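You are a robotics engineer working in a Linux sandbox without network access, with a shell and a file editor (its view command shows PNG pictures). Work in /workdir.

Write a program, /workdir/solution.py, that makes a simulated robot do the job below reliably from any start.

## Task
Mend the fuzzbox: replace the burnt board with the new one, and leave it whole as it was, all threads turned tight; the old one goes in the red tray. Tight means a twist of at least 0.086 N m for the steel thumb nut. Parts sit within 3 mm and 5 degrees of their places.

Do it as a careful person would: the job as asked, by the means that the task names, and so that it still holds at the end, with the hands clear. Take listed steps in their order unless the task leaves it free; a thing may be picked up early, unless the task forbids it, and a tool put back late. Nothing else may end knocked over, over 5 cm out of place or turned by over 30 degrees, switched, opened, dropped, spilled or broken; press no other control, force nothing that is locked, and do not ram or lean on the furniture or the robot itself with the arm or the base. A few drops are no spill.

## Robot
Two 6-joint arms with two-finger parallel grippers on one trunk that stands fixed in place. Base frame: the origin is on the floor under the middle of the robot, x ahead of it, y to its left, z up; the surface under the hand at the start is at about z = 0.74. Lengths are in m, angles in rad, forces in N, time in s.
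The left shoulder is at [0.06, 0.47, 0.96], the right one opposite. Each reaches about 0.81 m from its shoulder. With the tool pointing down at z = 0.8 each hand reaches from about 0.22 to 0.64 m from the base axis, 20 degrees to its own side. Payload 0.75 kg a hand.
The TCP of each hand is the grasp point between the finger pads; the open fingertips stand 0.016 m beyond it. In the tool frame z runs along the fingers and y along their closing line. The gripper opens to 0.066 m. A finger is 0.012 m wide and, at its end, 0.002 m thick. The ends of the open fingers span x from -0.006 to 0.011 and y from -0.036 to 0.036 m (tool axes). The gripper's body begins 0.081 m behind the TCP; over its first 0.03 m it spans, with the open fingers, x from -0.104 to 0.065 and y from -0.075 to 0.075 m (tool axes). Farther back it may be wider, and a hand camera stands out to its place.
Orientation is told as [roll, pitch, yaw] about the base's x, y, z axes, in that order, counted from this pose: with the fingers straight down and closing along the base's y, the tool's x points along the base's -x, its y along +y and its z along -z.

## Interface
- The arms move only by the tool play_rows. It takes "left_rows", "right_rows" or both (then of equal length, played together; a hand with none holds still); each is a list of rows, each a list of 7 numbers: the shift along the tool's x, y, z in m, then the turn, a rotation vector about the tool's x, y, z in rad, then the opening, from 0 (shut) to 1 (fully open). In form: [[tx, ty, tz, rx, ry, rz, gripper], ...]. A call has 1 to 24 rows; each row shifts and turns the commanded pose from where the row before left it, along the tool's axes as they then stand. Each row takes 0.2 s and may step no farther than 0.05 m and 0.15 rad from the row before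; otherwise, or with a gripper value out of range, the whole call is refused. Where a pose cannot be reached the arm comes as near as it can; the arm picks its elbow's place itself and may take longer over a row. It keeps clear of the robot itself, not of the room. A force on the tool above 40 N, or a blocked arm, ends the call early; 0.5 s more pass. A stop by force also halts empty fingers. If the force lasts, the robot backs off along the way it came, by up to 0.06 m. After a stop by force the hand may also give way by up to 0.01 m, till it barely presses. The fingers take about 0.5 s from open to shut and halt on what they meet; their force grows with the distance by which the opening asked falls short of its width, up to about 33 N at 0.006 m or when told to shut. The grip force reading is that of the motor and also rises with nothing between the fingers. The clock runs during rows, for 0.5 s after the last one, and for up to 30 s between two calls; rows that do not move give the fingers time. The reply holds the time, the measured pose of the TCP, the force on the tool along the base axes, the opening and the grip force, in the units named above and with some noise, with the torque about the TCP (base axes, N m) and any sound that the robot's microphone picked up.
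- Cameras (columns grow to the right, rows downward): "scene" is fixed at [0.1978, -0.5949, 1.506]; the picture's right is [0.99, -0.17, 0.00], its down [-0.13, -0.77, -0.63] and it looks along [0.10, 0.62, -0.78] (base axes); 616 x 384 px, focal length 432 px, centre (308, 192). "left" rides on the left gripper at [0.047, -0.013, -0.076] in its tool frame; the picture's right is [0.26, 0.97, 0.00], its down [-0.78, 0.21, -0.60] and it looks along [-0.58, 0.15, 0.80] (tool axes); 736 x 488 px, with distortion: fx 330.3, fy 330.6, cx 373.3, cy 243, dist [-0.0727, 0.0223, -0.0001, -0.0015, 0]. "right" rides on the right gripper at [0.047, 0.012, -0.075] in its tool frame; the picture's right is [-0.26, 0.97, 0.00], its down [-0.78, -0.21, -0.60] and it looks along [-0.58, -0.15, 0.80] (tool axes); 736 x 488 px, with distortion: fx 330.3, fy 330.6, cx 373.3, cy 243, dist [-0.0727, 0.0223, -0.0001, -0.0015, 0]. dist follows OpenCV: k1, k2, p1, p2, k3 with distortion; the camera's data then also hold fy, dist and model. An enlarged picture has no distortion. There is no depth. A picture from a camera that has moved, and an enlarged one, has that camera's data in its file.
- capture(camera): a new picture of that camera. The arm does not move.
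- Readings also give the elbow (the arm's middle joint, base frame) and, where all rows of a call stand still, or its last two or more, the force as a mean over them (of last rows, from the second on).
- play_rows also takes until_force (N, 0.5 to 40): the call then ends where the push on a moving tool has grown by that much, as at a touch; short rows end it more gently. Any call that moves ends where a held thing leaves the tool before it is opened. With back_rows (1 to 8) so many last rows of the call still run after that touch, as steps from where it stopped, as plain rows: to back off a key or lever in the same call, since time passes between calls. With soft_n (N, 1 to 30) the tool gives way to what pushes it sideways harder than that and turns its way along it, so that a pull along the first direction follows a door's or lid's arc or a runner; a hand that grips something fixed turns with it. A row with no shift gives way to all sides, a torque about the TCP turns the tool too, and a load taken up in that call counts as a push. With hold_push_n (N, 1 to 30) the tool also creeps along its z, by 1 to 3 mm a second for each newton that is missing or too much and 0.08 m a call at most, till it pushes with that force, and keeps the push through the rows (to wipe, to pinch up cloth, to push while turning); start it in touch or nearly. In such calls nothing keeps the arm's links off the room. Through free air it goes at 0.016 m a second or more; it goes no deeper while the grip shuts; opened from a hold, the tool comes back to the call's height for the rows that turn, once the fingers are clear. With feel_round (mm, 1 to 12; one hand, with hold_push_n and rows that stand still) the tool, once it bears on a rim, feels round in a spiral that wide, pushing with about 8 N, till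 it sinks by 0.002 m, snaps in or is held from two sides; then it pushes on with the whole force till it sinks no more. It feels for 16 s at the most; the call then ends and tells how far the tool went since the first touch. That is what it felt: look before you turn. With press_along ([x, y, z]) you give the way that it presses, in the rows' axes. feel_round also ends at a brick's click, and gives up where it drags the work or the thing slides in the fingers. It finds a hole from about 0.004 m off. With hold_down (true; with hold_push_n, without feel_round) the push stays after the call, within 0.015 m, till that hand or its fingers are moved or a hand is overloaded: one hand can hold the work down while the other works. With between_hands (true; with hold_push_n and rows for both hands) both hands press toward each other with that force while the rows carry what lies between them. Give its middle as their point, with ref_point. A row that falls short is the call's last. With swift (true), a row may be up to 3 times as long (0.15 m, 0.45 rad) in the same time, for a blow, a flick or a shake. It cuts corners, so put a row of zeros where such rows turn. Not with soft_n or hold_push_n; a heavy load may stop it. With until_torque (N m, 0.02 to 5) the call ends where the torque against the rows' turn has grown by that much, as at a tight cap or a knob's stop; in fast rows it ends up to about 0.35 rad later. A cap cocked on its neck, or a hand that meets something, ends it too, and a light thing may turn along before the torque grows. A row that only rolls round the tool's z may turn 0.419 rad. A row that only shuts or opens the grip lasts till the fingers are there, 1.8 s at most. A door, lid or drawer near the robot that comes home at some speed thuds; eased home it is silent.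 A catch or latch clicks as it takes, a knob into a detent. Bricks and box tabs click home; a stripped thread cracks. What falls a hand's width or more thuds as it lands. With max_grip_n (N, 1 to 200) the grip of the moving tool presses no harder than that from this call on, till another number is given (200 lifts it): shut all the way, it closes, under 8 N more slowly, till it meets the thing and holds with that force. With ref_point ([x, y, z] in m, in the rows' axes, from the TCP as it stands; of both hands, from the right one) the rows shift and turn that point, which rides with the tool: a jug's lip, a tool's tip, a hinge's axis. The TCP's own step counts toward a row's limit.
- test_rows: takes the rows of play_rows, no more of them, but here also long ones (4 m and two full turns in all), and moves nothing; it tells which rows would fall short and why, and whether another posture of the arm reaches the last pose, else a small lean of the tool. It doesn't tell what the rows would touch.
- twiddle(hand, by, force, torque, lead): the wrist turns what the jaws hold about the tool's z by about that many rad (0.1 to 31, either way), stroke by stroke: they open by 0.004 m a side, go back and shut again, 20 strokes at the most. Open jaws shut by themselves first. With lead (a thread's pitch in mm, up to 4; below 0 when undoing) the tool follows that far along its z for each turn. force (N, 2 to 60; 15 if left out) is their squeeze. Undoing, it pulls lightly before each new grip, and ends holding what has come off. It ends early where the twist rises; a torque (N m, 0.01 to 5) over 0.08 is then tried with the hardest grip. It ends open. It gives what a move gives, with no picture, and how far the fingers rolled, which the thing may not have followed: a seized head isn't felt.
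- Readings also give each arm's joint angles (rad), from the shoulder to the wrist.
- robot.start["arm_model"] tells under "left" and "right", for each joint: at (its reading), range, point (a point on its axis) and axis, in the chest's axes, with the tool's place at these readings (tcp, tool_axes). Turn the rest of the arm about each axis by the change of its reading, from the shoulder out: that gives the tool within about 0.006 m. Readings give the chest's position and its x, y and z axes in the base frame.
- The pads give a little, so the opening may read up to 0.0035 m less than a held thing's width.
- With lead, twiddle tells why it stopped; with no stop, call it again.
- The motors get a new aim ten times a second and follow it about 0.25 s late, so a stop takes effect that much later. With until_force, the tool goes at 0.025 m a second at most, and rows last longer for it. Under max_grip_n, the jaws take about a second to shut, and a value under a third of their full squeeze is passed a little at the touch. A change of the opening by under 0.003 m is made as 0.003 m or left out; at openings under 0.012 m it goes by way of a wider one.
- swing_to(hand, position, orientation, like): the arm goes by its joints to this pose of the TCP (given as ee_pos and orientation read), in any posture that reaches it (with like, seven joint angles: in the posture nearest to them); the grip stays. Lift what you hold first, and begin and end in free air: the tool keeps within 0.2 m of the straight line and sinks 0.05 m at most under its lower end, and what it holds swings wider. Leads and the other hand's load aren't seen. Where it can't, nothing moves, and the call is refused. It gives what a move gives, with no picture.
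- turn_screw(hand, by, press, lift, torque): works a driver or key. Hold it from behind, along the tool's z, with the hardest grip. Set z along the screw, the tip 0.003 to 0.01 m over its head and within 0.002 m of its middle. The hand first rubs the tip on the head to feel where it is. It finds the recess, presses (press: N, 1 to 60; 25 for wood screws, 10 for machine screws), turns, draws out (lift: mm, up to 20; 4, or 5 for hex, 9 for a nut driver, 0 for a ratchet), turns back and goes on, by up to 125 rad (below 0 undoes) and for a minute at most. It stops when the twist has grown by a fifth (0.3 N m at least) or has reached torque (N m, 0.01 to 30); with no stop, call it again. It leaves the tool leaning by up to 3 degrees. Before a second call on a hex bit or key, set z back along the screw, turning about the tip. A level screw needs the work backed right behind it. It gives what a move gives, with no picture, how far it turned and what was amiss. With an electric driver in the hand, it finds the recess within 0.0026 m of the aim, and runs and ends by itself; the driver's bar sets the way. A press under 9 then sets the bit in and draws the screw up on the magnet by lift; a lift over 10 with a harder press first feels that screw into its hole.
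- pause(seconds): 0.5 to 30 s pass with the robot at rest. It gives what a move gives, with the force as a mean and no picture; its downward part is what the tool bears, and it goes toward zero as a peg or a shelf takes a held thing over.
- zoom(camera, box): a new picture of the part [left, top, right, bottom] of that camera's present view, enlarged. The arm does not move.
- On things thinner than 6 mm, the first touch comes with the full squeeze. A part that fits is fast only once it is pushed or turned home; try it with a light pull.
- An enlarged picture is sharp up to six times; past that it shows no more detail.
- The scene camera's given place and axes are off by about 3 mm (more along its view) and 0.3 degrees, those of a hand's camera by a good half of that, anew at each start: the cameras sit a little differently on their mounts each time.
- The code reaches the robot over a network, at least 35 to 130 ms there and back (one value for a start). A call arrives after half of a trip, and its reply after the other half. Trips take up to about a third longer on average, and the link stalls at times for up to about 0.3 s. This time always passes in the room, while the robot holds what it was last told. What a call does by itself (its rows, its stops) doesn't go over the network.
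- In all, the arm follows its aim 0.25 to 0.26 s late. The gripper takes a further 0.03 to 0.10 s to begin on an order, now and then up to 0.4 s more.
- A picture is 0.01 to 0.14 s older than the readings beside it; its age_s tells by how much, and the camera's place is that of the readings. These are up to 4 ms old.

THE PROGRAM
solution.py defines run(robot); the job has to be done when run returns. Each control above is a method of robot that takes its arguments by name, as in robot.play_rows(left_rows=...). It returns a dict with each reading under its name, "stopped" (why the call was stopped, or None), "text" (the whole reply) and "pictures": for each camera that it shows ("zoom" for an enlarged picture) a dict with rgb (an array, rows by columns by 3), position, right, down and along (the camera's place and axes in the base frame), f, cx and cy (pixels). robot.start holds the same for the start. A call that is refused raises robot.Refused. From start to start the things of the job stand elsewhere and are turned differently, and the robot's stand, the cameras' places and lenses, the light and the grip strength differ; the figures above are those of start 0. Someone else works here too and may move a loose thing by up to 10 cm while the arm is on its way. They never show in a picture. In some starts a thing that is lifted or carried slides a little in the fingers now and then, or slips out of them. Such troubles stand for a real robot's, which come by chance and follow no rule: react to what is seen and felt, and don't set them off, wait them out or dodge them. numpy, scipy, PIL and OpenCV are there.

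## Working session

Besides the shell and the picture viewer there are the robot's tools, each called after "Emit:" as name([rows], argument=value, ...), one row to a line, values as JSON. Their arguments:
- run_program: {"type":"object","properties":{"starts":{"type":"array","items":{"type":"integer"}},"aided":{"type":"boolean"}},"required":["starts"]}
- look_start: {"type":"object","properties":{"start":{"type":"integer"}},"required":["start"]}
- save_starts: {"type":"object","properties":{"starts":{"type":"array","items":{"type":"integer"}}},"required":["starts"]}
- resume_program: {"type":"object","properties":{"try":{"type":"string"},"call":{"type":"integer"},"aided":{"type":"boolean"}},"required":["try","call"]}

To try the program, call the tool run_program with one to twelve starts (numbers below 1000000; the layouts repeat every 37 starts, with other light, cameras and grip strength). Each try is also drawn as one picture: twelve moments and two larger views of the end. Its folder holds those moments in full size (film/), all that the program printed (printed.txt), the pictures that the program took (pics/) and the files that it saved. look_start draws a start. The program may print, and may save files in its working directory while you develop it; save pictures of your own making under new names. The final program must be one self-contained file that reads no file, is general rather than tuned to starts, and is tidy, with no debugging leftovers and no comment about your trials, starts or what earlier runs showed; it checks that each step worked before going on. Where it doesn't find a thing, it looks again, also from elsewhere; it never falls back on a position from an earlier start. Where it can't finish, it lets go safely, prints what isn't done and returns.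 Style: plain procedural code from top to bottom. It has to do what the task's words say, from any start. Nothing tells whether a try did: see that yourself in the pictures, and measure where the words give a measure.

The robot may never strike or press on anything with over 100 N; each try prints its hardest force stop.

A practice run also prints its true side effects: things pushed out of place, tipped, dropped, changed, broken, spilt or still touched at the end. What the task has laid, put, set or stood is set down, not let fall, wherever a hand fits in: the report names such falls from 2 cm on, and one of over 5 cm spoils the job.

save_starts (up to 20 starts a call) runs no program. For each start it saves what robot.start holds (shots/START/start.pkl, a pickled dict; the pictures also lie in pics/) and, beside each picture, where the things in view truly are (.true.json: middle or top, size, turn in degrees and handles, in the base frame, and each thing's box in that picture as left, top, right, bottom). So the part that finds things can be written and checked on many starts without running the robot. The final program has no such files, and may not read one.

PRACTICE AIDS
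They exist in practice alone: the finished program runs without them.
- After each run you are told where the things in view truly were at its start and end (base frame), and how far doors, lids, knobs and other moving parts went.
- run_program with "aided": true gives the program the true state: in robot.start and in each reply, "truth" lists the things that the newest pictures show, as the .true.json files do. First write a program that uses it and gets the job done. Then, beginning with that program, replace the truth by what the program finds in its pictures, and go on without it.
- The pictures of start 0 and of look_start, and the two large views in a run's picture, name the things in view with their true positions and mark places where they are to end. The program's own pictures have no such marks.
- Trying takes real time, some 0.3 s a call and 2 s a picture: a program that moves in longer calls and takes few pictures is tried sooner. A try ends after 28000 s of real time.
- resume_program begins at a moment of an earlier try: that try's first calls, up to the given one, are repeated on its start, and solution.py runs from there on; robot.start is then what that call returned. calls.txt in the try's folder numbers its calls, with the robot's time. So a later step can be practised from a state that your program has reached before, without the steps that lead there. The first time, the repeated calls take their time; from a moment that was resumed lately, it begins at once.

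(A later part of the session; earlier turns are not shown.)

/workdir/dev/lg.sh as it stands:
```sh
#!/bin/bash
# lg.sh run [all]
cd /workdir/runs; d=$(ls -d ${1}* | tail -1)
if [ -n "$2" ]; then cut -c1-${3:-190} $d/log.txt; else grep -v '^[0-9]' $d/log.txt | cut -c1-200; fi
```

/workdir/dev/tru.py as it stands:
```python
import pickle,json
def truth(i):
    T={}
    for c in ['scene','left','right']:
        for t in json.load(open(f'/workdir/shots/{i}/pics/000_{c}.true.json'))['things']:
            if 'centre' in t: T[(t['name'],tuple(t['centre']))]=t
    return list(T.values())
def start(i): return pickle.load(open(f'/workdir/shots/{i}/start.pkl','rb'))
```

```bash
cd /workdir/dev; ./lg.sh 035_start59 | grep -E "scan|TROUBLE|calib |GAVE|truth" | cut -c1-170; ./lg.sh 035_start59 | grep -E "see 3[5-9][0-9]"; ./lg.sh 035_start59 all | sed -n '/^355 /,/^395 /p' | grep '^[0-9]' | cut -c1-150; ls ../runs/035_start59; cat ../runs/035_start59/printed.txt | tail
```

```text
   truth fuzzbox case [0.387, 0.12, 0.769] -80.0 0
   truth new board [0.266, 0.356, 0.756] -65.0 0
   truth blue spares tray [0.266, 0.356, 0.746] -65.0 0
   truth red tray [0.309, -0.131, 0.752] -104.0 0
  see 4 scan fuzzbox sup 0.91 at [380.8 132.7 780.4] d [ -9.2 102.7  -2.6  -1.4   2.  -78.5]
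calib left 7 2.29 [  0.    2.8  -2.8 -29.2 -30.9 -22.   -0.   -0.    1.5  -0.8  -0.4  -1.9   0.1   3.2   0.1] [0.3985 0.1262 0.783 ]
calib right 4 1.37 [ -7.   -7.7  -5.4  64.    0.7 -24.1  15.8  -2.2   1.1   0.8   1.   -0.3  -2.9   2.3  -0.1] [0.3984 0.1262 0.783 ]
  see 51 scan fuzzbox sup 0.88 at [399.  126.3 780.8] d [ 9.  96.3 -2.2 -0.4 -0.4 -0.3]
calib left 7 2.13 [  0.1   1.9  -3.5 -29.  -30.1 -17.8  -0.   -0.    1.2  -0.9  -0.7  -1.7  -0.6   3.2   0.1] [0.3985 0.1259 0.783 ]
calib right 4 1.24 [ -3.8  -6.4  -5.1  64.9  -1.7 -25.9  17.8  -3.6   1.6   0.9   0.9  -0.6  -2.6   2.5  -0.1] [0.3985 0.1259 0.783 ]
  see 100 scan fuzzbox sup 0.90 at [398.8 126.2 781.1] d [ 8.8 96.2 -1.9 -0.6 -0.3 -0. ]
TROUBLE get_bearings it found no way there; nothing moved
  see 108 scan fuzzbox sup 0.90 at [398.3 126.7 783.2] d [  8.3  96.7   0.2  -0.1  -0.2 -79.4]
calib left 7 1.76 [  0.    1.9  -2.1 -28.9 -31.5 -20.8   0.   -0.    1.5  -0.9  -0.5  -1.6  -0.7   3.1   0.1] [0.3984 0.126  0.783 ]
calib right 4 1.84 [ -5.   -8.5  -4.1  65.1   0.2 -24.4  17.2  -3.    1.1   0.7   1.   -0.2  -3.    2.1  -0.1] [0.3984 0.1261 0.783 ]
  see 155 scan fuzzbox sup 0.88 at [399.  126.1 781.1] d [ 9.  96.1 -1.9 -0.2 -0.3 -0.2]
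calib left 7 1.87 [  0.    1.9  -2.8 -29.4 -30.8 -20.2   0.   -0.    1.3  -1.   -0.6  -1.7  -0.5   3.3   0.1] [0.3986 0.126  0.783 ]
calib right 4 1.55 [ -4.5  -7.5  -5.7  64.3  -0.2 -24.5  17.3  -3.6   1.1   0.7   1.   -0.4  -2.7   2.2  -0.1] [0.3986 0.126  0.783 ]
  see 204 scan fuzzbox sup 0.87 at [397.5 127.5 784.9] d [ 7.5 97.5  1.9  0.3  0.4  0. ]
TROUBLE get_bearings it found no way there; nothing moved
  see 212 scan fuzzbox sup 0.90 at [398.6 126.5 783.1] d [  8.6  96.5   0.1  -0.2  -0.4 -79.5]
calib left 7 2.27 [  0.    2.6  -2.7 -28.9 -30.9 -20.5   0.   -0.    1.3  -0.9  -0.5  -2.   -0.6   3.1   0.1] [0.3985 0.126  0.783 ]
calib right 4 1.3 [ -3.3  -7.9  -3.3  63.1  -1.6 -22.1  17.8  -3.3   1.3   0.9   1.   -0.4  -2.7   2.3  -0.1] [0.3984 0.126  0.783 ]
  see 259 scan fuzzbox sup 0.86 at [399.  126.5 781.2] d [ 9.  96.5 -1.8 -0.2 -0.3 -0.1]
calib left 7 1.53 [  0.   -0.2  -1.8 -28.8 -29.8 -19.6   0.    0.    0.6  -0.9  -0.7  -1.7  -0.6   3.4   0.1] [0.3982 0.1262 0.783 ]
calib right 5 1.91 [ -4.3  -9.1   0.9  65.   -6.5 -24.4  17.1  -3.2   1.6   0.7   1.1  -0.4  -1.8   2.6  -0.1] [0.3981 0.1262 0.783 ]
  see 308 scan fuzzbox sup 0.88 at [396.9 127.8 784.8] d [ 6.9 97.8  1.8  0.2  0.5 -0.1]
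calib left 7 1.53 [  0.    1.6  -2.2 -29.  -31.  -21.7   0.   -0.    1.3  -0.9  -0.4  -1.6  -0.    3.4   0.1] [0.3983 0.1261 0.783 ]
calib right 4 1.63 [ -4.1  -7.1  -5.   64.9  -0.6 -22.8  17.7  -3.2   1.2   0.8   1.   -0.7  -2.8   2.8  -0.1] [0.3982 0.1262 0.783 ]
  see 357 scan fuzzbox sup 0.29 at [ 305.2 -104.2  784.1] d [ -4.8 -54.2   1.1  -0.1   3.8 154. ]
  see 360 scan fuzzbox sup 0.38 at [513.5 179.6 786.7] d [203.5  69.6   3.7  -0.6  -2.   50. ]
  see 363 scan fuzzbox sup 0.55 at [558.  198.6 784.5] d [118.  168.6   1.5  -8.8  -2.9 160.1]
calib left 0 inf [  0.    1.6  -2.2 -29.  -31.  -21.7   0.   -0.    1.3  -0.9  -0.4  -1.6  -0.    3.4   0.1] [0.558  0.1986 0.783 ]
  see 391 scan fuzzbox sup 0.79 at [396.2 126.3 783. ] d [   6.2   96.3    0.    -0.5   -0.2 -160.4]
calib left 7 2.6 [  0.    2.5  -2.2 -31.2 -33.7 -20.9   0.   -0.    1.8  -0.8  -0.4  -1.7   0.2   2.7   0.1] [0.3991 0.1261 0.783 ]
calib right 4 1.78 [ -8.2  -5.4  -7.1  61.   -1.7 -26.2  14.9  -2.4   1.7   0.9   1.   -0.7  -2.6   3.8  -0.1] [0.3991 0.1261 0.783 ]
  see 439 scan fuzzbox sup 0.85 at [396.9 126.5 782.8] d [ 6.9 96.5 -0.2 -0.5  0.2  0. ]
calib left 7 2.59 [ -0.1   2.6  -3.4 -31.3 -32.4 -17.6   0.   -0.    1.6  -0.9  -0.5  -1.5   0.1   3.    0.1] [0.3993 0.1261 0.783 ]
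calib right 4 1.78 [ -6.6  -5.9  -6.7  62.1  -1.9 -27.8  16.3  -3.    1.7   1.    0.9  -0.7  -2.5   3.6  -0.1] [0.3993 0.1261 0.783 ]
  see 487 scan fuzzbox sup 0.87 at [397.6 126.2 782.6] d [ 7.6 96.2 -0.4 -0.1  0.1  0.1]
calib left 7 2.75 [ -0.    1.8  -2.2 -31.3 -32.  -21.8  -0.   -0.    1.1  -0.8  -0.4  -1.9  -0.1   2.4   0.1] [0.3989 0.1263 0.783 ]
calib right 4 1.61 [ -9.5  -6.7  -7.3  61.   -0.4 -25.7  14.1  -1.7   1.1   0.9   1.1  -0.6  -2.5   4.   -0.1] [0.3989 0.1263 0.783 ]
  see 535 scan fuzzbox sup 0.71 at [395.6 126.  783.8] d [ 85.6 176.    0.8  -0.3   0.2  -0.2]
calib left 7 2.35 [  0.    2.7  -3.  -31.5 -32.5 -19.2  -0.   -0.    1.5  -0.8  -0.3  -1.8   0.3   2.8   0.1] [0.3992 0.1262 0.783 ]
calib right 4 1.8 [ -7.7  -6.   -7.2  62.4  -1.3 -27.2  15.6  -2.6   1.5   1.    1.1  -0.7  -2.7   3.7  -0.1] [0.3992 0.1262 0.783 ]
  see 583 scan fuzzbox sup 0.73 at [398.7 128.2 780.3] d [88.7 18.2 -2.7 -0.2 -0.2 -0.1]
calib left 7 2.43 [ -0.1   2.   -2.1 -31.6 -33.1 -17.6   0.   -0.    1.5  -0.9  -0.5  -1.8   0.1   2.9   0.1] [0.3992 0.1263 0.783 ]
calib right 4 1.89 [ -8.3  -6.   -8.2  63.4  -1.1 -29.7  15.6  -2.7   1.4   1.1   1.1  -0.4  -2.3   3.8  -0.1] [0.3992 0.1264 0.783 ]
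  see 631 scan fuzzbox sup 0.73 at [398.  128.3 780.9] d [-42.   98.3  -2.1   0.6  -0.2   0.3]
calib left 7 2.2 [  0.    2.4  -2.5 -31.7 -32.8 -20.1  -0.   -0.    1.6  -0.7  -0.4  -1.8   0.2   2.9   0.1] [0.3991 0.1263 0.783 ]
calib right 5 2.28 [ -6.3  -6.9  -3.1  60.6  -5.9 -23.5  16.   -2.8   1.8   1.    1.3  -0.7  -2.5   3.7  -0.1] [0.399  0.1263 0.783 ]
TROUBLE get_bearings the fuzzbox was not seen clearly
  see 681 scan fuzzbox sup 0.90 at [399.5 126.6 783.4] d [  9.5  96.6   0.4  -0.4  -0.1 -79.5]
calib left 7 2.22 [  0.    2.6  -3.1 -31.9 -32.7 -20.9   0.   -0.    1.8  -0.9  -0.4  -1.5   0.3   3.2   0.1] [0.3993 0.1262 0.783 ]
calib right 4 1.62 [ -9.7  -6.9  -8.3  62.1   1.4 -27.1  14.5  -1.9   0.9   0.9   1.2  -0.5  -2.4   4.   -0.1] [0.3992 0.1262 0.783 ]
  see 728 scan fuzzbox sup 0.86 at [400.1 126.1 781.7] d [10.1 96.1 -1.3 -0.5 -0.1 -0.2]
calib left 7 2.77 [ -0.1   3.   -4.8 -31.6 -31.6 -20.    0.   -0.    1.5  -0.9  -0.5  -1.6   0.3   3.1   0.1] [0.3996 0.1259 0.783 ]
calib right 4 2.04 [ -8.2  -4.5  -7.2  62.   -3.3 -26.9  15.5  -2.7   2.    1.    1.   -0.9  -2.8   3.6  -0.1] [0.3995 0.1259 0.783 ]
  see 777 scan fuzzbox sup 0.89 at [399.  127.1 784.3] d [ 9.  97.1  1.3 -0.3  0.6 -0.1]
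TROUBLE get_bearings it found no way there; nothing moved
GAVE UP
  see 351 calibrate fuzzbox sup 0.71 at [398.9 124.8 782.4] d [ 0.7 -1.3 -0.6 -0.2 -0.  -0.1]
  see 354 calibrate fuzzbox sup 0.45 at [398.7 126.  783. ] d [ 0.5 -0.2 -0.  -0.   0.3 -0.3]
  see 357 scan fuzzbox sup 0.29 at [ 305.2 -104.2  784.1] d [ -4.8 -54.2   1.1  -0.1   3.8 154. ]
  see 360 scan fuzzbox sup 0.38 at [513.5 179.6 786.7] d [203.5  69.6   3.7  -0.6  -2.   50. ]
  see 363 scan fuzzbox sup 0.55 at [558.  198.6 784.5] d [118.  168.6   1.5  -8.8  -2.9 160.1]
  see 368 calibrate fuzzbox sup 0.22 at [550.8 171.3 786.1] d [ -7.2 -27.3   3.1   1.1  -5.5  -7. ]
  see 371 calibrate fuzzbox sup 0.14 at [549.6 162.2 781.4] d [ -8.4 -36.4  -1.6   2.8   0.4  -5.7]
  see 374 calibrate fuzzbox sup 0.11 at [565.8 227.4 781.6] d [ 7.8 28.8 -1.4  1.8  4.3 -7.4]
  see 377 calibrate fuzzbox sup 0.16 at [580. 166. 787.] d [ 22.  -32.6   4.    2.9   1.    7.9]
  see 380 calibrate fuzzbox sup 0.08 at [551.3 194.2 781.8] d [-6.6 -4.4 -1.2  3.2 -1.6  5.5]
  see 383 calibrate fuzzbox sup 0.12 at [589.7 200.1 779. ] d [31.8  1.5 -4.   2.1  1.9 -6.7]
  see 386 calibrate fuzzbox sup 0.11 at [582.5 200.8 782.9] d [24.6  2.2 -0.1 -1.9 -4.4 -0.1]
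  see 391 scan fuzzbox sup 0.79 at [396.2 126.3 783. ] d [   6.2   96.3    0.    -0.5   -0.2 -160.4]
  see 395 calibrate fuzzbox sup 0.88 at [398.3 126.3 782.4] d [ 2.1  0.  -0.6 -0.5  0.2 -0.2]
  see 398 calibrate fuzzbox sup 0.83 at [398.4 128.  783.2] d [ 0.8 -3.2  0.2  0.2  0.3  0.3]
355 489s look_from l [244.6  78.2 989.4] F [-5  8 -3] Tz -0.11 w 66.0/0 left hand out of reach, approached as far as the arm can: row 12 (row 12: the 
356 490s look l pause seconds=0.5 [244.6  78.  989.5] F [-4  9 -4] Tz -0.08 w 66.0/0
358 494s look_from l [243.4  79.4 989.2] F [-6  9 -2] Tz -0.06 w 66.0/0 left hand out of reach, approached as far as the arm can: row 2 (row 2: the ar
359 495s look l pause seconds=0.5 [243.5  79.3 989.4] F [-6  8 -3] Tz -0.06 w 66.0/0
361 498s look_from l [243.8  78.9 989.7] F [-4  8 -2] Tz -0.03 w 66.0/0 left hand out of reach, approached as far as the arm can: row 2 (row 2: the ar
362 500s look l pause seconds=0.5 [244.   78.9 989.7] F [-4  6 -2] Tz -0.05 w 66.0/0
364 502s rest r [351.3  75.6 843.1] F [ 5 10 -2] Tz -0.11 w 66.0/0 right hand out of reach, approached as far as the arm can: row 1 (row 1: the arm wo
365 505s swing r swing_to  [ 286.7 -386.   970.2] F [5 3 1] Tz -0.1 w 66.0/0
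366 508s calibrate l [501.4 200.2 916.1] F [-14   6  -2] Tz 0.08 w 66.0/0
367 509s look l pause seconds=0.5 [501.8 200.3 916.2] F [-14   7  -3] Tz 0.08 w 66.0/0
369 512s calibrate l [547.7 240.5 876.1] F [-1 -1  7] Tz 0.09 w 65.6/0
370 513s look l pause seconds=0.5 [547.6 240.4 875.8] F [0 0 7] Tz 0.14 w 65.6/0
372 516s calibrate l [489.1 263.9 860.4] F [ 9 -3 -2] Tz -0.06 w 66.0/0
373 517s look l pause seconds=0.5 [489.  264.1 860.4] F [ 8 -3 -3] Tz -0.08 w 66.0/0
375 519s calibrate l [519.5 200.5 862.2] F [-17   9   2] Tz -0.02 w 66.0/0
376 520s look l pause seconds=0.5 [519.7 200.4 862.2] F [-15   9   2] Tz 0.02 w 66.0/0
378 524s calibrate l [555.5 172.  858.5] F [17 -9 -1] Tz -0.11 w 66.0/0
379 525s look l pause seconds=0.5 [555.4 171.8 858.5] F [17 -9 -1] Tz -0.11 w 66.0/0
381 528s calibrate l [520.2 170.9 850.7] F [ 14 -10  -1] Tz 0.11 w 66.0/0
382 529s look l pause seconds=0.5 [520.1 171.1 850.7] F [14 -9 -2] Tz 0.11 w 66.0/0
384 531s calibrate l [512.6 205.3 848. ] F [12 -8 -1] Tz 0.09 w 66.0/0
385 532s look l pause seconds=0.5 [512.5 205.4 848.1] F [12 -8 -2] Tz 0.04 w 66.0/0
387 534s rest l [511.  206.2 883.2] F [-1  0 -5] Tz 0.1 w 66.0/0
388 536s swing l swing_to  [287.5 374.5 967.8] F [ 6 -4  2] Tz -0.03 w 66.0/0
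389 539s look_from r [318.5 -16.8 993.7] F [ -8 -14  -4] Tz -0.07 w 66.0/0
390 540s look r pause seconds=0.5 [318.5 -16.6 993.7] F [ -6 -13  -5] Tz -0.11 w 66.0/0
392 546s swing r swing_to  [ 287.3 -386.3  970.7] F [5 4 1] Tz -0.08 w 66.0/0
393 548s calibrate l [339.6 147.2 912.1] F [-7  8 -1] Tz 0.05 w 66.0/0
394 549s look l pause seconds=0.5 [339.8 147.  912.1] F [-7  8 -1] Tz 0.04 w 66.0/0
396 552s calibrate l [400.2 175.4 868. ] F [-1  0  4] Tz 0.06 w 66.0/0
397 554s look l pause seconds=0.5 [400.3 175.2 867.8] F [ 0 -1  2] Tz 0.05 w 66.0/0
399 556s calibrate l [352.4 207.3 863. ] F [ 5 -6 -3] Tz -0.14 w 66.0/0
400 557s look l pause seconds=0.5 [352.4 207.4 862.6] F [ 6 -6 -3] Tz -0.13 w 66.0/0
402 560s calibrate l [369.9 131.1 858.3] F [-9 10  0] Tz -0.14 w 66.0/0
403 561s look l pause seconds=0.5 [370.  130.9 858. ] F [-8  9  0] Tz -0.06 w 66.0/0
405 565s calibrate l [390.5  99.6 862.6] F [ 9 -8 -2] Tz -0.08 w 66.0/0
406 566s look l pause seconds=0.5 [390.3  99.5 862.6] F [10 -8 -2] Tz -0.07 w 66.0/0
408 568s calibrate l [354.8 109.9 851.7] F [ 7 -8 -2] Tz 0.1 w 66.0/0
409 570s look l pause seconds=0.5 [354.8 110.3 851.6] F [ 8 -8 -2] Tz 0.12 w 66.0/0
411 572s calibrate l [359.2 145.4 848.4] F [ 6 -8 -3] Tz 0.09 w 66.0/0
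412 573s look l pause seconds=0.5 [359.1 145.8 848.3] F [ 7 -7 -3] Tz 0.1 w 66.0/0
414 575s rest l [357.8 147.8 883.1] F [-1  1 -6] Tz 0.04 w 66.0/0
415 576s swing l swing_to  [293.5 373.7 971.9] F [ 5 -2  1] Tz 0.07 w 66.0/0
416 580s calibrate r [335.5  59.1 910. ] F [ -7 -14  -2] Tz -0.09 w 66.0/0
417 582s look r pause seconds=0.5 [335.6  59.5 909.8] F [ -6 -14  -2] Tz -0.08 w 66.0/0
419 584s calibrate r [398.7  55.7 859.5] F [10 17 -2] Tz -0.07 w 66.0/0
420 586s look r pause seconds=0.5 [398.9  55.8 859.6] F [10 16 -2] Tz -0.07 w 66.0/0
422 588s calibrate r [371.8  34.3 852.3] F [ 9 13 -2] Tz 0.16 w 66.0/0
423 589s look r pause seconds=0.5 [371.5  34.1 852.2] F [ 8 13 -2] Tz 0.12 w 66.0/0
425 591s calibrate r [344.4  71.4 853.1] F [ -7 -14   0] Tz 0.07 w 66.0/0
426 592s look r pause seconds=0.5 [344.4  71.5 853.1] F [ -5 -10   0] Tz 0.12 w 66.0/0
428 596s calibrate r [358.8 113.9 851.4] F [10 16 -2] Tz 0.1 w 66.0/0
429 597s look r pause seconds=0.5 [358.7 113.8 851.1] F [11 16 -2] Tz 0.14 w 66.0/0
431 599s calibrate r [334.6 101.8 844.1] F [ 9 18 -2] Tz -0.14 w 66.0/0
432 600s look r pause seconds=0.5 [334.7 101.6 844.1] F [ 8 17 -2] Tz -0.1 w 66.0/0
434 603s calibrate r [352.6  75.8 841.2] F [ 8 18 -2] Tz -0.11 w 66.0/0
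435 604s look r pause seconds=0.5 [352.7  75.7 841.5] F [ 8 17 -1] Tz -0.1 w 66.0/0
437 607s look_from r [287.6  32.3 978.5] F [ 7 15  2] Tz 0.08 w 66.0/0
438 608s look r pause seconds=0.5 [287.5  32.3 978.6] F [ 7 15  2] Tz 0.06 w 66.0/0
440 613s swing r swing_to  [ 289.1 -385.2  970.3] F [5 4 1] Tz -0.14 w 66.0/0
441 616s calibrate l [345.5 145.9 913.9] F [-7  8 -1] Tz 0.09 w 66.0/0
442 617s look l pause seconds=0.5 [345.8 145.5 914.1] F [-7  8  0] Tz 0.08 w 66.0/0
444 620s calibrate l [403.8 175.3 867.1] F [ 0 -1  2] Tz 0.05 w 66.0/0
445 621s look l pause seconds=0.5 [403.1 176.1 866. ] F [-2  1  2] Tz 0.05 w 66.0/0
447 624s calibrate l [354.6 207.4 865.6] F [ 6 -4 -2] Tz -0.15 w 66.0/0
448 625s look l pause seconds=0.5 [354.3 207.6 865.4] F [ 7 -5 -3] Tz -0.19 w 66.0/0
450 628s calibrate l [370.6 130.3 858.9] F [-9  9  1] Tz -0.08 w 66.0/0
451 628s look l pause seconds=0.5 [370.7 130.  859. ] F [-9  9  0] Tz -0.05 w 66.0/0
453 632s calibrate l [390.9  99.8 863.1] F [10 -7 -1] Tz -0.1 w 66.0/0
454 634s look l pause seconds=0.5 [390.6  99.7 863.1] F [ 9 -7 -2] Tz -0.07 w 66.0/0
456 636s calibrate l [355.1 109.4 852.5] F [ 7 -9 -3] Tz 0.09 w 66.0/0
457 637s look l pause seconds=0.5 [355.3 110.8 852.7] F [ 7 -8 -3] Tz 0.11 w 66.0/0
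459 640s calibrate l [358.  145.1 848. ] F [ 7 -9 -2] Tz 0.12 w 66.0/0
460 641s look l pause seconds=0.5 [357.9 145.3 848. ] F [ 6 -8 -2] Tz 0.13 w 66.0/0
462 642s rest l [356.2 146.6 883.6] F [-1  0 -5] Tz 0.03 w 66.0/0
463 644s swing l swing_to  [293.  374.5 970.9] F [ 6 -3  1] Tz 0.07 w 66.0/0
464 648s calibrate r [335.2  58.8 909.5] F [ -8 -15  -1] Tz -0.09 w 66.0/0
465 649s look r pause seconds=0.5 [335.2  59.  909.6] F [ -6 -14  -2] Tz -0.11 w 66.0/0
467 652s calibrate r [398.1  57.2 861.1] F [ 9 17 -2] Tz -0.06 w 66.0/0
468 653s look r pause seconds=0.5 [398.   57.3 861.3] F [ 8 16 -1] Tz -0.08 w 66.0/0
470 655s calibrate r [370.9  35.3 853.8] F [ 8 14 -3] Tz 0.14 w 66.0/0
471 656s look r pause seconds=0.5 [370.7  35.2 853.6] F [ 8 14 -2] Tz 0.14 w 66.0/0
473 658s calibrate r [345.5  71.5 853.8] F [ -7 -15  -1] Tz 0.06 w 66.0/0
474 660s look r pause seconds=0.5 [345.5  71.6 853.9] F [ -8 -14  -1] Tz 0.09 w 66.0/0
476 663s calibrate r [357.8 112.9 849.9] F [ 9 16 -2] Tz 0.11 w 66.0/0
477 664s look r pause seconds=0.5 [357.8 112.8 849.8] F [10 16 -3] Tz 0.11 w 66.0/0
479 667s calibrate r [334.1 102.2 844. ] F [ 8 17 -2] Tz -0.12 w 66.0/0
< truncated lines 164-188 >
...0
516 720s look r pause seconds=0.5 [398.6  56.9 860.7] F [ 7 12 -1] Tz -0.09 w 66.0/0
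518 722s calibrate r [371.4  33.  852.4] F [ 9 13 -2] Tz 0.15 w 66.0/0
519 723s look r pause seconds=0.5 [371.2  33.1 852.4] F [ 8 12 -2] Tz 0.11 w 66.0/0
521 726s calibrate r [346.8  70.4 853.8] F [ -8 -15   0] Tz 0.1 w 66.0/0
522 726s look r pause seconds=0.5 [346.7  70.6 853.8] F [ -7 -13   0] Tz 0.11 w 66.0/0
524 730s calibrate r [358.7 112.4 851.2] F [ 8 13 -3] Tz 0.11 w 66.0/0
525 732s look r pause seconds=0.5 [358.7 112.5 851.4] F [ 5 10 -2] Tz 0.1 w 66.0/0
527 734s calibrate r [333.5 102.5 842.9] F [ 8 18 -2] Tz -0.13 w 66.0/0
528 735s look r pause seconds=0.5 [333.8 101.9 842.7] F [ 6 16 -2] Tz -0.07 w 66.0/0
530 738s calibrate r [352.   74.8 841.7] F [ 0  4 -3] Tz -0.05 w 66.0/0
531 739s look r pause seconds=0.5 [351.9  74.5 841.9] F [ 0  1 -3] Tz -0.1 w 66.0/0
533 741s look_from r [251.3 -47.7 991.7] F [ 6 13  2] Tz 0.03 w 66.0/0
534 742s look r pause seconds=0.5 [251.3 -47.8 991.7] F [ 7 13  2] Tz 0.05 w 66.0/0
536 747s swing r swing_to  [ 289.  -384.9  970.5] F [5 3 2] Tz -0.13 w 66.0/0
537 750s calibrate l [345.2 145.5 914.3] F [-8  8 -2] Tz 0.11 w 66.0/0
538 751s look l pause seconds=0.5 [345.2 145.4 914.3] F [-4  6 -1] Tz 0.11 w 66.0/0
540 754s calibrate l [402.6 176.3 868. ] F [ 2 -2  4] Tz 0.06 w 66.0/0
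541 755s look l pause seconds=0.5 [402.6 176.3 867.7] F [ 1 -2  2] Tz 0.03 w 66.0/0
543 758s calibrate l [355.2 206.3 865. ] F [ 6 -4 -2] Tz -0.13 w 66.0/0
544 758s look l pause seconds=0.5 [354.9 206.5 864.9] F [ 6 -4 -2] Tz -0.14 w 66.0/0
546 761s calibrate l [369.2 131.  858.9] F [-9 11  0] Tz -0.1 w 66.0/0
547 762s look l pause seconds=0.5 [369.3 130.8 858.6] F [-8  9  0] Tz -0.08 w 66.0/0
549 766s calibrate l [390.6  99.9 863. ] F [10 -8 -2] Tz -0.08 w 66.0/0
550 767s look l pause seconds=0.5 [390.5 100.  862.9] F [ 9 -7 -2] Tz -0.08 w 66.0/0
552 770s calibrate l [354.4 109.3 852.4] F [ 7 -9 -2] Tz 0.1 w 66.0/0
553 771s look l pause seconds=0.5 [354.5 109.7 852.3] F [ 6 -6 -2] Tz 0.12 w 66.0/0
555 774s calibrate l [359.4 145.  848.7] F [ 7 -8 -2] Tz 0.06 w 66.0/0
556 775s look l pause seconds=0.5 [359.3 145.1 848.8] F [ 6 -7 -2] Tz 0.04 w 66.0/0
558 776s rest l [358.  146.8 882.8] F [-1  0 -5] Tz 0.01 w 66.0/0
559 778s swing l swing_to  [293.2 374.1 972.1] F [ 6 -2  2] Tz 0.05 w 66.0/0
560 782s calibrate r [335.1  58.7 908.9] F [ -7 -14  -2] Tz -0.08 w 66.0/0
561 783s look r pause seconds=0.5 [335.2  59.1 908.7] F [ -7 -15  -2] Tz -0.05 w 66.0/0
563 786s calibrate r [397.8  57.9 861.5] F [ 7 12 -2] Tz -0.12 w 66.0/0
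564 787s look r pause seconds=0.5 [397.7  58.  861.7] F [ 6 11 -2] Tz -0.1 w 66.0/0
566 789s calibrate r [370.3  33.7 852. ] F [ 8 13 -2] Tz 0.15 w 66.0/0
567 790s look r pause seconds=0.5 [370.2  33.6 851.9] F [ 8 13 -3] Tz 0.11 w 66.0/0
569 792s calibrate r [346.7  70.7 853.3] F [ -7 -13   0] Tz 0.09 w 66.0/0
570 793s look r pause seconds=0.5 [346.7  70.8 853.8] F [ -8 -15   0] Tz 0.05 w 66.0/0
572 797s calibrate r [359.  113.8 851. ] F [10 16 -3] Tz 0.07 w 66.0/0
573 798s look r pause seconds=0.5 [359.1 113.7 850.5] F [ 9 15 -3] Tz 0.1 w 66.0/0
575 801s calibrate r [333.2 101.9 843.5] F [ 7 17 -3] Tz -0.12 w 66.0/0
576 802s look r pause seconds=0.5 [334.1 101.2 843.7] F [ 8 17 -2] Tz -0.09 w 66.0/0
578 804s calibrate r [351.3  76.8 840.7] F [ 8 18 -3] Tz -0.1 w 66.0/0
579 805s look r pause seconds=0.5 [351.4  76.6 840.7] F [ 7 18 -3] Tz -0.14 w 66.0/0
581 808s look_from r [235.7  71.3 987.6] F [ 4 12  0] Tz 0.07 w 66.0/0
582 809s look r pause seconds=0.5 [235.6  71.2 987.8] F [ 5 11  1] Tz 0.06 w 66.0/0
584 814s swing r swing_to  [ 287.  -386.   969.9] F [5 4 2] Tz -0.13 w 66.0/0
585 817s calibrate l [347.9 147.  913.6] F [-7  8 -1] Tz 0.12 w 66.0/0
586 818s look l pause seconds=0.5 [348.  146.8 913.7] F [-7  8 -2] Tz 0.09 w 66.0/0
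588 821s calibrate l [403.8 177.5 868.3] F [-1 -1  3] Tz 0.06 w 66.0/0
589 822s look l pause seconds=0.5 [403.7 177.3 867.9] F [ 1 -2  2] Tz 0.06 w 66.0/0
591 824s calibrate l [353.8 207.2 863.5] F [ 6 -6 -2] Tz -0.15 w 66.0/0
592 825s look l pause seconds=0.5 [353.7 207.5 863.5] F [ 6 -4 -2] Tz -0.14 w 66.0/0
594 828s calibrate l [371.2 131.  860. ] F [-9  9  0] Tz -0.07 w 66.0/0
595 829s look l pause seconds=0.5 [371.4 130.6 860.4] F [-5  6  1] Tz -0.06 w 66.0/0
597 833s calibrate l [389.9 100.2 862.7] F [ 9 -7 -2] Tz -0.09 w 66.0/0
598 834s look l pause seconds=0.5 [389.7 100.  862.7] F [ 8 -6 -2] Tz -0.04 w 66.0/0
600 837s calibrate l [355.9 108.7 853. ] F [ 7 -9 -2] Tz 0.06 w 66.0/0
601 838s look l pause seconds=0.5 [355.9 109.  853. ] F [ 8 -8 -2] Tz 0.07 w 66.0/0
603 840s calibrate l [358.1 144.6 848.7] F [ 6 -7 -3] Tz 0.12 w 66.0/0
604 841s look l pause seconds=0.5 [357.9 144.9 848.7] F [ 6 -6 -2] Tz 0.11 w 66.0/0
606 843s rest l [355.5 147.1 883.3] F [-1  1 -5] Tz 0.03 w 66.0/0
607 844s swing l swing_to  [293.4 374.1 972.1] F [ 6 -4  2] Tz 0.08 w 66.0/0
608 848s calibrate r [334.7  58.8 911.3] F [ -7 -15  -2] Tz -0.11 w 66.0/0
609 849s look r pause seconds=0.5 [334.7  59.  911.4] F [ -7 -14  -3] Tz -0.08 w 66.0/0
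611 852s calibrate r [397.5  57.5 861.2] F [ 9 16 -1] Tz -0.11 w 66.0/0
612 853s look r pause seconds=0.5 [397.5  57.5 861.4] F [ 8 11 -3] Tz -0.09 w 66.0/0
614 856s calibrate r [370.4  34.2 852.2] F [ 8 13 -2] Tz 0.15 w 66.0/0
615 857s look r pause seconds=0.5 [370.   33.8 852.5] F [ 7 11 -3] Tz 0.12 w 66.0/0
617 859s calibrate r [344.9  70.4 853.5] F [ -8 -15   0] Tz 0.07 w 66.0/0
618 860s look r pause seconds=0.5 [345.2  70.5 853.6] F [ -7 -15  -1] Tz 0.06 w 66.0/0
620 864s calibrate r [358.7 114.4 851.6] F [11 16 -3] Tz 0.05 w 66.0/0
621 865s look r pause seconds=0.5 [358.5 114.1 851.5] F [10 17 -2] Tz 0.11 w 66.0/0
623 867s calibrate r [333.3 102.3 844.1] F [ 9 17 -2] Tz -0.13 w 66.0/0
624 868s look r pause seconds=0.5 [333.4 102.3 843.9] F [ 8 16 -2] Tz -0.07 w 66.0/0
626 871s calibrate r [352.6  76.1 839.8] F [ 8 16 -2] Tz -0.07 w 66.0/0
627 872s look r pause seconds=0.5 [352.8  75.9 840. ] F [ 6 13 -2] Tz -0.02 w 66.0/0
629 874s look_from r [351.2 -43.9 972.1] F [ 8 13  1] Tz -0.09 w 66.0/0
630 875s look r pause seconds=0.5 [351.  -44.2 972.2] F [ 7 10  0] Tz -0.07 w 66.0/0
632 880s swing r swing_to  [ 287.2 -384.9  969.9] F [5 4 2] Tz -0.06 w 66.0/0
633 883s calibrate l [348.  147.4 912.6] F [-7  8 -1] Tz 0.11 w 66.0/0
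634 884s look l pause seconds=0.5 [348.1 147.2 912.7] F [-6  8  0] Tz 0.07 w 66.0/0
636 887s calibrate l [403.5 176.5 867.9] F [-1 -1  4] Tz 0.08 w 66.0/0
637 888s look l pause seconds=0.5 [403.4 176.4 867.6] F [ 1 -1  3] Tz 0.05 w 66.0/0
639 891s calibrate l [354.4 207.2 864.4] F [ 7 -4 -2] Tz -0.07 w 66.0/0
640 892s look l pause seconds=0.5 [354.4 207.4 864.3] F [ 6 -4 -2] Tz -0.12 w 66.0/0
642 895s calibrate l [369.8 129.9 858.2] F [-9 10  0] Tz -0.08 w 66.0/0
643 896s look l pause seconds=0.5 [369.9 129.6 858.2] F [-8  8  0] Tz -0.09 w 66.0/0
645 900s calibrate l [389.6 100.8 864.2] F [ 9 -8 -1] Tz -0.01 w 66.0/0
646 901s look l pause seconds=0.5 [389.5 100.8 864.2] F [ 9 -8 -2] Tz -0.1 w 66.0/0
648 903s calibrate l [354.4 109.3 852.1] F [ 8 -8 -1] Tz 0.1 w 66.0/0
649 904s look l pause seconds=0.5 [354.3 109.7 852.2] F [ 7 -7 -2] Tz 0.12 w 66.0/0
651 907s calibrate l [357.9 144.7 848.8] F [ 7 -8 -3] Tz 0.03 w 66.0/0
652 908s look l pause seconds=0.5 [357.9 144.9 849.1] F [ 6 -8 -2] Tz 0.09 w 66.0/0
654 910s rest l [356.7 145.6 884.9] F [-2  1 -4] Tz 0.06 w 66.0/0
655 911s swing l swing_to  [294.6 374.7 972. ] F [ 6 -2  2] Tz 0.04 w 66.0/0
656 915s calibrate r [334.   59.4 909.6] F [ -8 -14  -1] Tz -0.09 w 66.0/0
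657 916s look r pause seconds=0.5 [334.   59.6 909.8] F [ -6 -14  -2] Tz -0.09 w 66.0/0
659 919s calibrate r [397.7  55.9 860.6] F [ 9 14 -1] Tz -0.07 w 66.0/0
660 920s look r pause seconds=0.5 [397.7  55.9 860.8] F [ 7 11 -1] Tz -0.1 w 66.0/0
662 922s calibrate r [371.   35.4 852.2] F [ 9 13 -2] Tz 0.12 w 66.0/0
663 924s look r pause seconds=0.5 [371.   35.5 852.3] F [ 7 12 -2] Tz 0.15 w 66.0/0
665 926s calibrate r [345.7  70.6 853.9] F [ -6 -14  -1] Tz 0.1 w 66.0/0
666 927s look r pause seconds=0.5 [345.7  70.8 853.9] F [ -6 -12   0] Tz 0.06 w 66.0/0
668 931s calibrate r [358.5 113.7 851.5] F [10 16 -3] Tz 0.08 w 66.0/0
669 932s look r pause seconds=0.5 [358.7 113.5 851.3] F [10 16 -3] Tz 0.08 w 66.0/0
671 934s calibrate r [334.6 100.7 843.9] F [ 8 17 -2] Tz -0.09 w 66.0/0
672 935s look r pause seconds=0.5 [334.7 100.5 843.8] F [ 8 17 -2] Tz -0.11 w 66.0/0
674 938s calibrate r [351.8  76.5 841.4] F [ 8 17 -1] Tz -0.11 w 66.0/0
675 939s look r pause seconds=0.5 [352.   76.4 841.6] F [ 8 16 -3] Tz -0.12 w 66.0/0
677 940s rest r [352.7  76.2 878.7] F [-1  1 -5] Tz 0.07 w 66.0/0
678 943s swing r swing_to  [ 287.9 -385.7  970.6] F [6 3 0] Tz 0.02 w 66.0/0
679 946s look_from l [324.5  62.2 993. ] F [-8 14 -4] Tz 0.11 w 66.0/0
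680 947s look l pause seconds=0.5 [324.6  62.  993.1] F [-8 12 -5] Tz 0.1 w 66.0/0
682 952s calibrate l [350.  141.5 917.6] F [  8 -11  -1] Tz 0.1 w 66.0/0
683 953s look l pause seconds=0.5 [350.  141.7 917.6] F [ 8 -9  0] Tz 0.05 w 66.0/0
685 956s calibrate l [404.6 176.9 867.9] F [ 1 -2  3] Tz 0.1 w 66.0/0
686 957s look l pause seconds=0.5 [404.4 176.8 867.6] F [1 0 3] Tz 0.08 w 66.0/0
688 959s calibrate l [354.5 207.3 863.4] F [ 6 -5 -3] Tz -0.13 w 66.0/0
689 960s look l pause seconds=0.5 [354.6 207.6 863.4] F [ 6 -5 -2] Tz -0.1 w 66.0/0
691 963s calibrate l [370.  130.2 857.6] F [-8 10  0] Tz -0.08 w 66.0/0
692 964s look l pause seconds=0.5 [370.  130.  857.7] F [-9 10  0] Tz -0.09 w 66.0/0
694 968s calibrate l [390.2 100.7 864. ] F [10 -8 -1] Tz -0.1 w 66.0/0
695 969s look l pause seconds=0.5 [390.3 100.7 864. ] F [ 8 -7 -2] Tz -0.08 w 66.0/0
697 972s calibrate l [356.2 108.3 851.9] F [ 7 -8 -2] Tz 0.1 w 66.0/0
698 972s look l pause seconds=0.5 [356.2 108.6 851.9] F [ 7 -9 -2] Tz 0.13 w 66.0/0
700 975s calibrate l [359.1 146.7 848.8] F [ 7 -8 -2] Tz 0.06 w 66.0/0
701 976s look l pause seconds=0.5 [359.  146.9 848.8] F [ 7 -8 -2] Tz 0.04 w 66.0/0
703 978s rest l [357.1 148.2 883.3] F [-1  1 -5] Tz 0.08 w 66.0/0
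704 980s swing l swing_to  [293.4 374.2 971.2] F [ 6 -3  1] Tz 0.11 w 66.0/0
705 984s calibrate r [333.8  59.9 911.3] F [ -7 -14  -2] Tz -0.04 w 66.0/0
706 984s look r pause seconds=0.5 [333.9  60.2 911. ] F [ -7 -14  -3] Tz -0.08 w 66.0/0
708 988s calibrate r [398.8  56.4 861.9] F [ 9 17  0] Tz -0.12 w 66.0/0
709 988s look r pause seconds=0.5 [398.8  56.5 862.3] F [ 9 16 -1] Tz -0.08 w 66.0/0
711 991s calibrate r [371.   33.  851.9] F [ 9 13 -2] Tz 0.13 w 66.0/0
712 992s look r pause seconds=0.5 [370.8  32.9 851.9] F [ 9 12 -2] Tz 0.12 w 66.0/0
714 994s calibrate r [344.6  70.3 852.5] F [ -6 -15   0] Tz 0.08 w 66.0/0
715 995s look r pause seconds=0.5 [344.8  70.8 852.8] F [ -8 -15   0] Tz 0.07 w 66.0/0
717 999s calibrate r [359.7 113.5 850.3] F [11 16 -2] Tz 0.1 w 66.0/0
718 1000s look r pause seconds=0.5 [359.6 113.3 850. ] F [10 17 -3] Tz 0.1 w 66.0/0
720 1002s calibrate r [334.4 101.6 843.8] F [ 9 17 -2] Tz -0.09 w 66.0/0
721 1003s look r pause seconds=0.5 [334.2 101.4 844.1] F [ 8 17 -2] Tz -0.13 w 66.0/0
723 1006s calibrate r [352.2  76.4 840.5] F [ 9 17 -2] Tz -0.09 w 66.0/0
724 1007s look r pause seconds=0.5 [352.3  76.2 840.6] F [ 6 12 -2] Tz -0.12 w 66.0/0
726 1010s look_from l [294.6 153.1 977.2] F [-5  7 -3] Tz -0.11 w 66.0/0 left hand out of reach, approached as far as the arm can: row 10 (row 10: the
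727 1011s look l pause seconds=0.5 [294.6 153.  977.4] F [-4  6 -3] Tz -0.12 w 66.0/0
729 1014s rest r [352.9  76.  842.1] F [ 4  9 -4] Tz -0.05 w 66.0/0 right hand out of reach, approached as far as the arm can: row 1 (row 1: the arm w
730 1017s swing r swing_to  [ 290.1 -385.   971.8] F [6 2 1] Tz 0.0 w 66.0/0
731 1019s calibrate l [348.5 142.7 915.4] F [-9  8 -1] Tz 0.12 w 66.0/0
732 1020s look l pause seconds=0.5 [348.7 142.7 915.4] F [-7  8 -2] Tz 0.08 w 66.0/0
734 1023s calibrate l [404.  175.7 868. ] F [ 0 -1  2] Tz 0.07 w 66.0/0
735 1024s look l pause seconds=0.5 [403.8 175.9 866.6] F [-1  0  2] Tz 0.09 w 66.0/0
737 1026s calibrate l [355.6 207.3 863.2] F [ 7 -5 -3] Tz -0.13 w 66.0/0
738 1028s look l pause seconds=0.5 [355.5 207.3 863.2] F [ 6 -5 -2] Tz -0.12 w 66.0/0
740 1030s calibrate l [371.4 129.7 858.5] F [-9  9 -1] Tz -0.11 w 66.0/0
741 1031s look l pause seconds=0.5 [371.5 129.5 858.6] F [-6  6  0] Tz -0.11 w 66.0/0
743 1035s calibrate l [389.3 101.  864.1] F [ 9 -7 -2] Tz -0.08 w 66.0/0
744 1036s look l pause seconds=0.5 [389.  100.9 864.1] F [ 9 -7 -2] Tz -0.08 w 66.0/0
746 1039s calibrate l [355.6 109.8 852.1] F [ 7 -8 -2] Tz 0.11 w 66.0/0
747 1040s look l pause seconds=0.5 [355.6 110.  852.1] F [ 7 -8 -2] Tz 0.12 w 66.0/0
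749 1042s calibrate l [359.4 147.1 847.6] F [ 7 -7 -2] Tz 0.11 w 66.0/0
750 1044s look l pause seconds=0.5 [359.5 147.6 847.1] F [ 7 -8 -3] Tz 0.1 w 66.0/0
752 1045s rest l [357.5 149.1 883. ] F [-1  1 -5] Tz 0.08 w 66.0/0
753 1047s swing l swing_to  [291.8 374.4 970.2] F [ 5 -4  2] Tz 0.06 w 66.0/0
754 1051s calibrate r [332.5  61.4 911.8] F [ -6 -15  -2] Tz -0.09 w 66.0/0
755 1052s look r pause seconds=0.5 [333.   62.2 911.3] F [ -7 -14  -2] Tz -0.05 w 66.0/0
757 1055s calibrate r [398.   56.4 862.2] F [10 17 -1] Tz -0.11 w 66.0/0
758 1056s look r pause seconds=0.5 [397.9  56.1 862.2] F [ 9 17 -1] Tz -0.08 w 66.0/0
760 1058s calibrate r [370.5  33.4 852.6] F [ 7 12 -2] Tz 0.14 w 66.0/0
761 1059s look r pause seconds=0.5 [370.4  33.4 852.5] F [ 8 12 -2] Tz 0.14 w 66.0/0
763 1062s calibrate r [346.   70.2 853.8] F [ -7 -15   0] Tz 0.07 w 66.0/0
764 1062s look r pause seconds=0.5 [346.   70.3 853.8] F [ -6 -14   0] Tz 0.08 w 66.0/0
766 1066s calibrate r [358.6 113.3 850.9] F [10 16 -3] Tz 0.1 w 66.0/0
767 1067s look r pause seconds=0.5 [358.8 113.3 851. ] F [ 9 14 -2] Tz 0.08 w 66.0/0
769 1070s calibrate r [333.8 101.7 844.4] F [ 8 18 -3] Tz -0.12 w 66.0/0
770 1071s look r pause seconds=0.5 [333.9 101.4 844.6] F [ 7 17 -3] Tz -0.09 w 66.0/0
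772 1073s calibrate r [351.1  76.8 840.9] F [ 9 18 -2] Tz -0.1 w 66.0/0
773 1074s look r pause seconds=0.5 [351.1  76.7 841.1] F [ 8 18 -2] Tz -0.1 w 66.0/0
775 1077s look_from l [331.  167.8 985.7] F [-6  8 -4] Tz 0.09 w 66.0/0 left hand out of reach, approached as far as the arm can: row 9 (row 9: the ar
776 1078s look l pause seconds=0.5 [331.7 167.4 986.1] F [-6  8 -3] Tz 0.03 w 66.0/0
778 1082s rest r [351.3  75.1 841.9] F [ 3  7 -4] Tz -0.08 w 66.0/0 right hand out of reach, approached as far as the arm can: row 1 (row 1: the arm w
779 swing_to REFUSED it found no way there; nothing moved
780 1083s swing l swing_to  [291.7 375.4 970.3] F [ 6 -3  1] Tz -0.08 w 66.0/0
781 1084s rest r [351.7  74.8 877.1] F [ 2  4 -4] Tz 0.11 w 66.0/0
782 1087s swing r swing_to  [ 288.3 -385.   971.1] F [6 3 1] Tz -0.1 w 66.0/0
calls.txt
film
film.png
locs.pkl
log.txt
pics
printed.txt
solution.py
views
Trouble: it found no way there; nothing moved
Trouble: it found no way there; nothing moved
Trouble: the fuzzbox was not seen clearly
Trouble: it found no way there; nothing moved
```

```bash
cd /workdir/dev; python3 - <<'E'
from tru import *
import collections,numpy as np
S=collections.defaultdict(list)
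for i in range(37):
    T=truth(i)
    b=[t for t in T if t['name']=='fuzzbox case'][0]
    for t in T: S[t['name']].append((t['centre'],t.get('size'),np.subtract(t['centre'],b['centre'])))
for k,v in S.items():
    c=np.array([a[0] for a in v]);d=np.array([a[2] for a in v]);print(k[:28].ljust(28),len(v),c.min(0),c.max(0),v[0][1],'mind %.3f'%np.linalg.norm(d[:,:2],axis=1).min())
E
grep -h "scan " ../runs/03[345]*/log.txt | awk '{print $4,$5,$6,$7}' | sed 's/ at//' | sort | uniq -c | tr '\n' ';'
```

```text
fuzzbox case                 37 [ 0.316 -0.075  0.769] [0.479 0.138 0.769] [0.151, 0.12, 0.058] mind 0.000
fuzzbox cover                37 [ 0.316 -0.075  0.793] [0.479 0.138 0.793] [0.145, 0.12, 0.026] mind 0.000
new board                    37 [0.265 0.152 0.756] [0.501 0.445 0.756] [0.076, 0.046, 0.024] mind 0.227
steel thumb nut              74 [ 0.276 -0.126  0.789] [0.482 0.193 0.789] [0.022, 0.022, 0.013] mind 0.058
cream pedal knob             74 [ 0.338 -0.107  0.793] [0.522 0.167 0.793] [0.02, 0.02, 0.016] mind 0.044
fuzzbox leaflet              34 [ 0.584 -0.067  0.873] [0.721 0.145 0.873] [0.42, 0.193, 0.265] mind 0.206
blue spares tray             37 [0.265 0.152 0.746] [0.501 0.445 0.746] [0.14, 0.11, 0.012] mind 0.227
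red tray                     36 [ 0.266 -0.363  0.752] [ 0.503 -0.123  0.752] [0.14, 0.11, 0.025] mind 0.222
yellow patch lead            13 [ 0.641 -0.41   0.748] [ 0.691 -0.21   0.748] None mind 0.397
yellow plug                  13 [ 0.621 -0.516  0.751] [ 0.711 -0.316  0.751] [0.012, 0.012, 0.05] mind 0.472
black cable mat              6 [ 0.68  -0.435  0.742] [ 0.73  -0.235  0.742] [0.25, 0.16, 0.005] mind 0.442
red patch lead               8 [0.642 0.38  0.748] [0.742 0.48  0.748] None mind 0.441
green patch lead             4 [ 0.719 -0.36   0.748] [ 0.769 -0.31   0.748] None mind 0.452
red plug                     5 [0.621 0.486 0.751] [0.671 0.586 0.751] [0.012, 0.012, 0.05] mind 0.521
grey cable mat               2 [0.68  0.455 0.742] [0.68  0.505 0.742] [0.25, 0.16, 0.005] mind 0.484
      1 fuzzbox sup 0.29;      1 fuzzbox sup 0.38;      1 fuzzbox sup 0.55;      1 fuzzbox sup 0.71;      2 fuzzbox sup 0.73;      1 fuzzbox sup 0.79;      1 fuzzbox sup 0.83;      1 fuzzbox sup 0.85;      2 fuzzbox sup 0.86;      2 fuzzbox sup 0.87;      4 fuzzbox sup 0.88;      1 fuzzbox sup 0.89;      5 fuzzbox sup 0.90;      3 fuzzbox sup 0.91;      3 fuzzbox sup 0.93;      4 fuzzbox sup 0.95;      1 fuzzbox sup 0.96;      1 left nut sup 0.84;      1 new board sup 0.80;      1 new board sup 0.85;      1 new board sup 0.94;      2 new board sup 0.95;      5 new board sup 0.96;      1 red tray sup 0.81;      1 red tray sup 0.82;      1 red tray sup 0.83;      1 red tray sup 0.89;      3 red tray sup 0.90;      2 red tray sup 0.91;      1 red tray sup 0.94;      1 right knob sup 0.70;
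```

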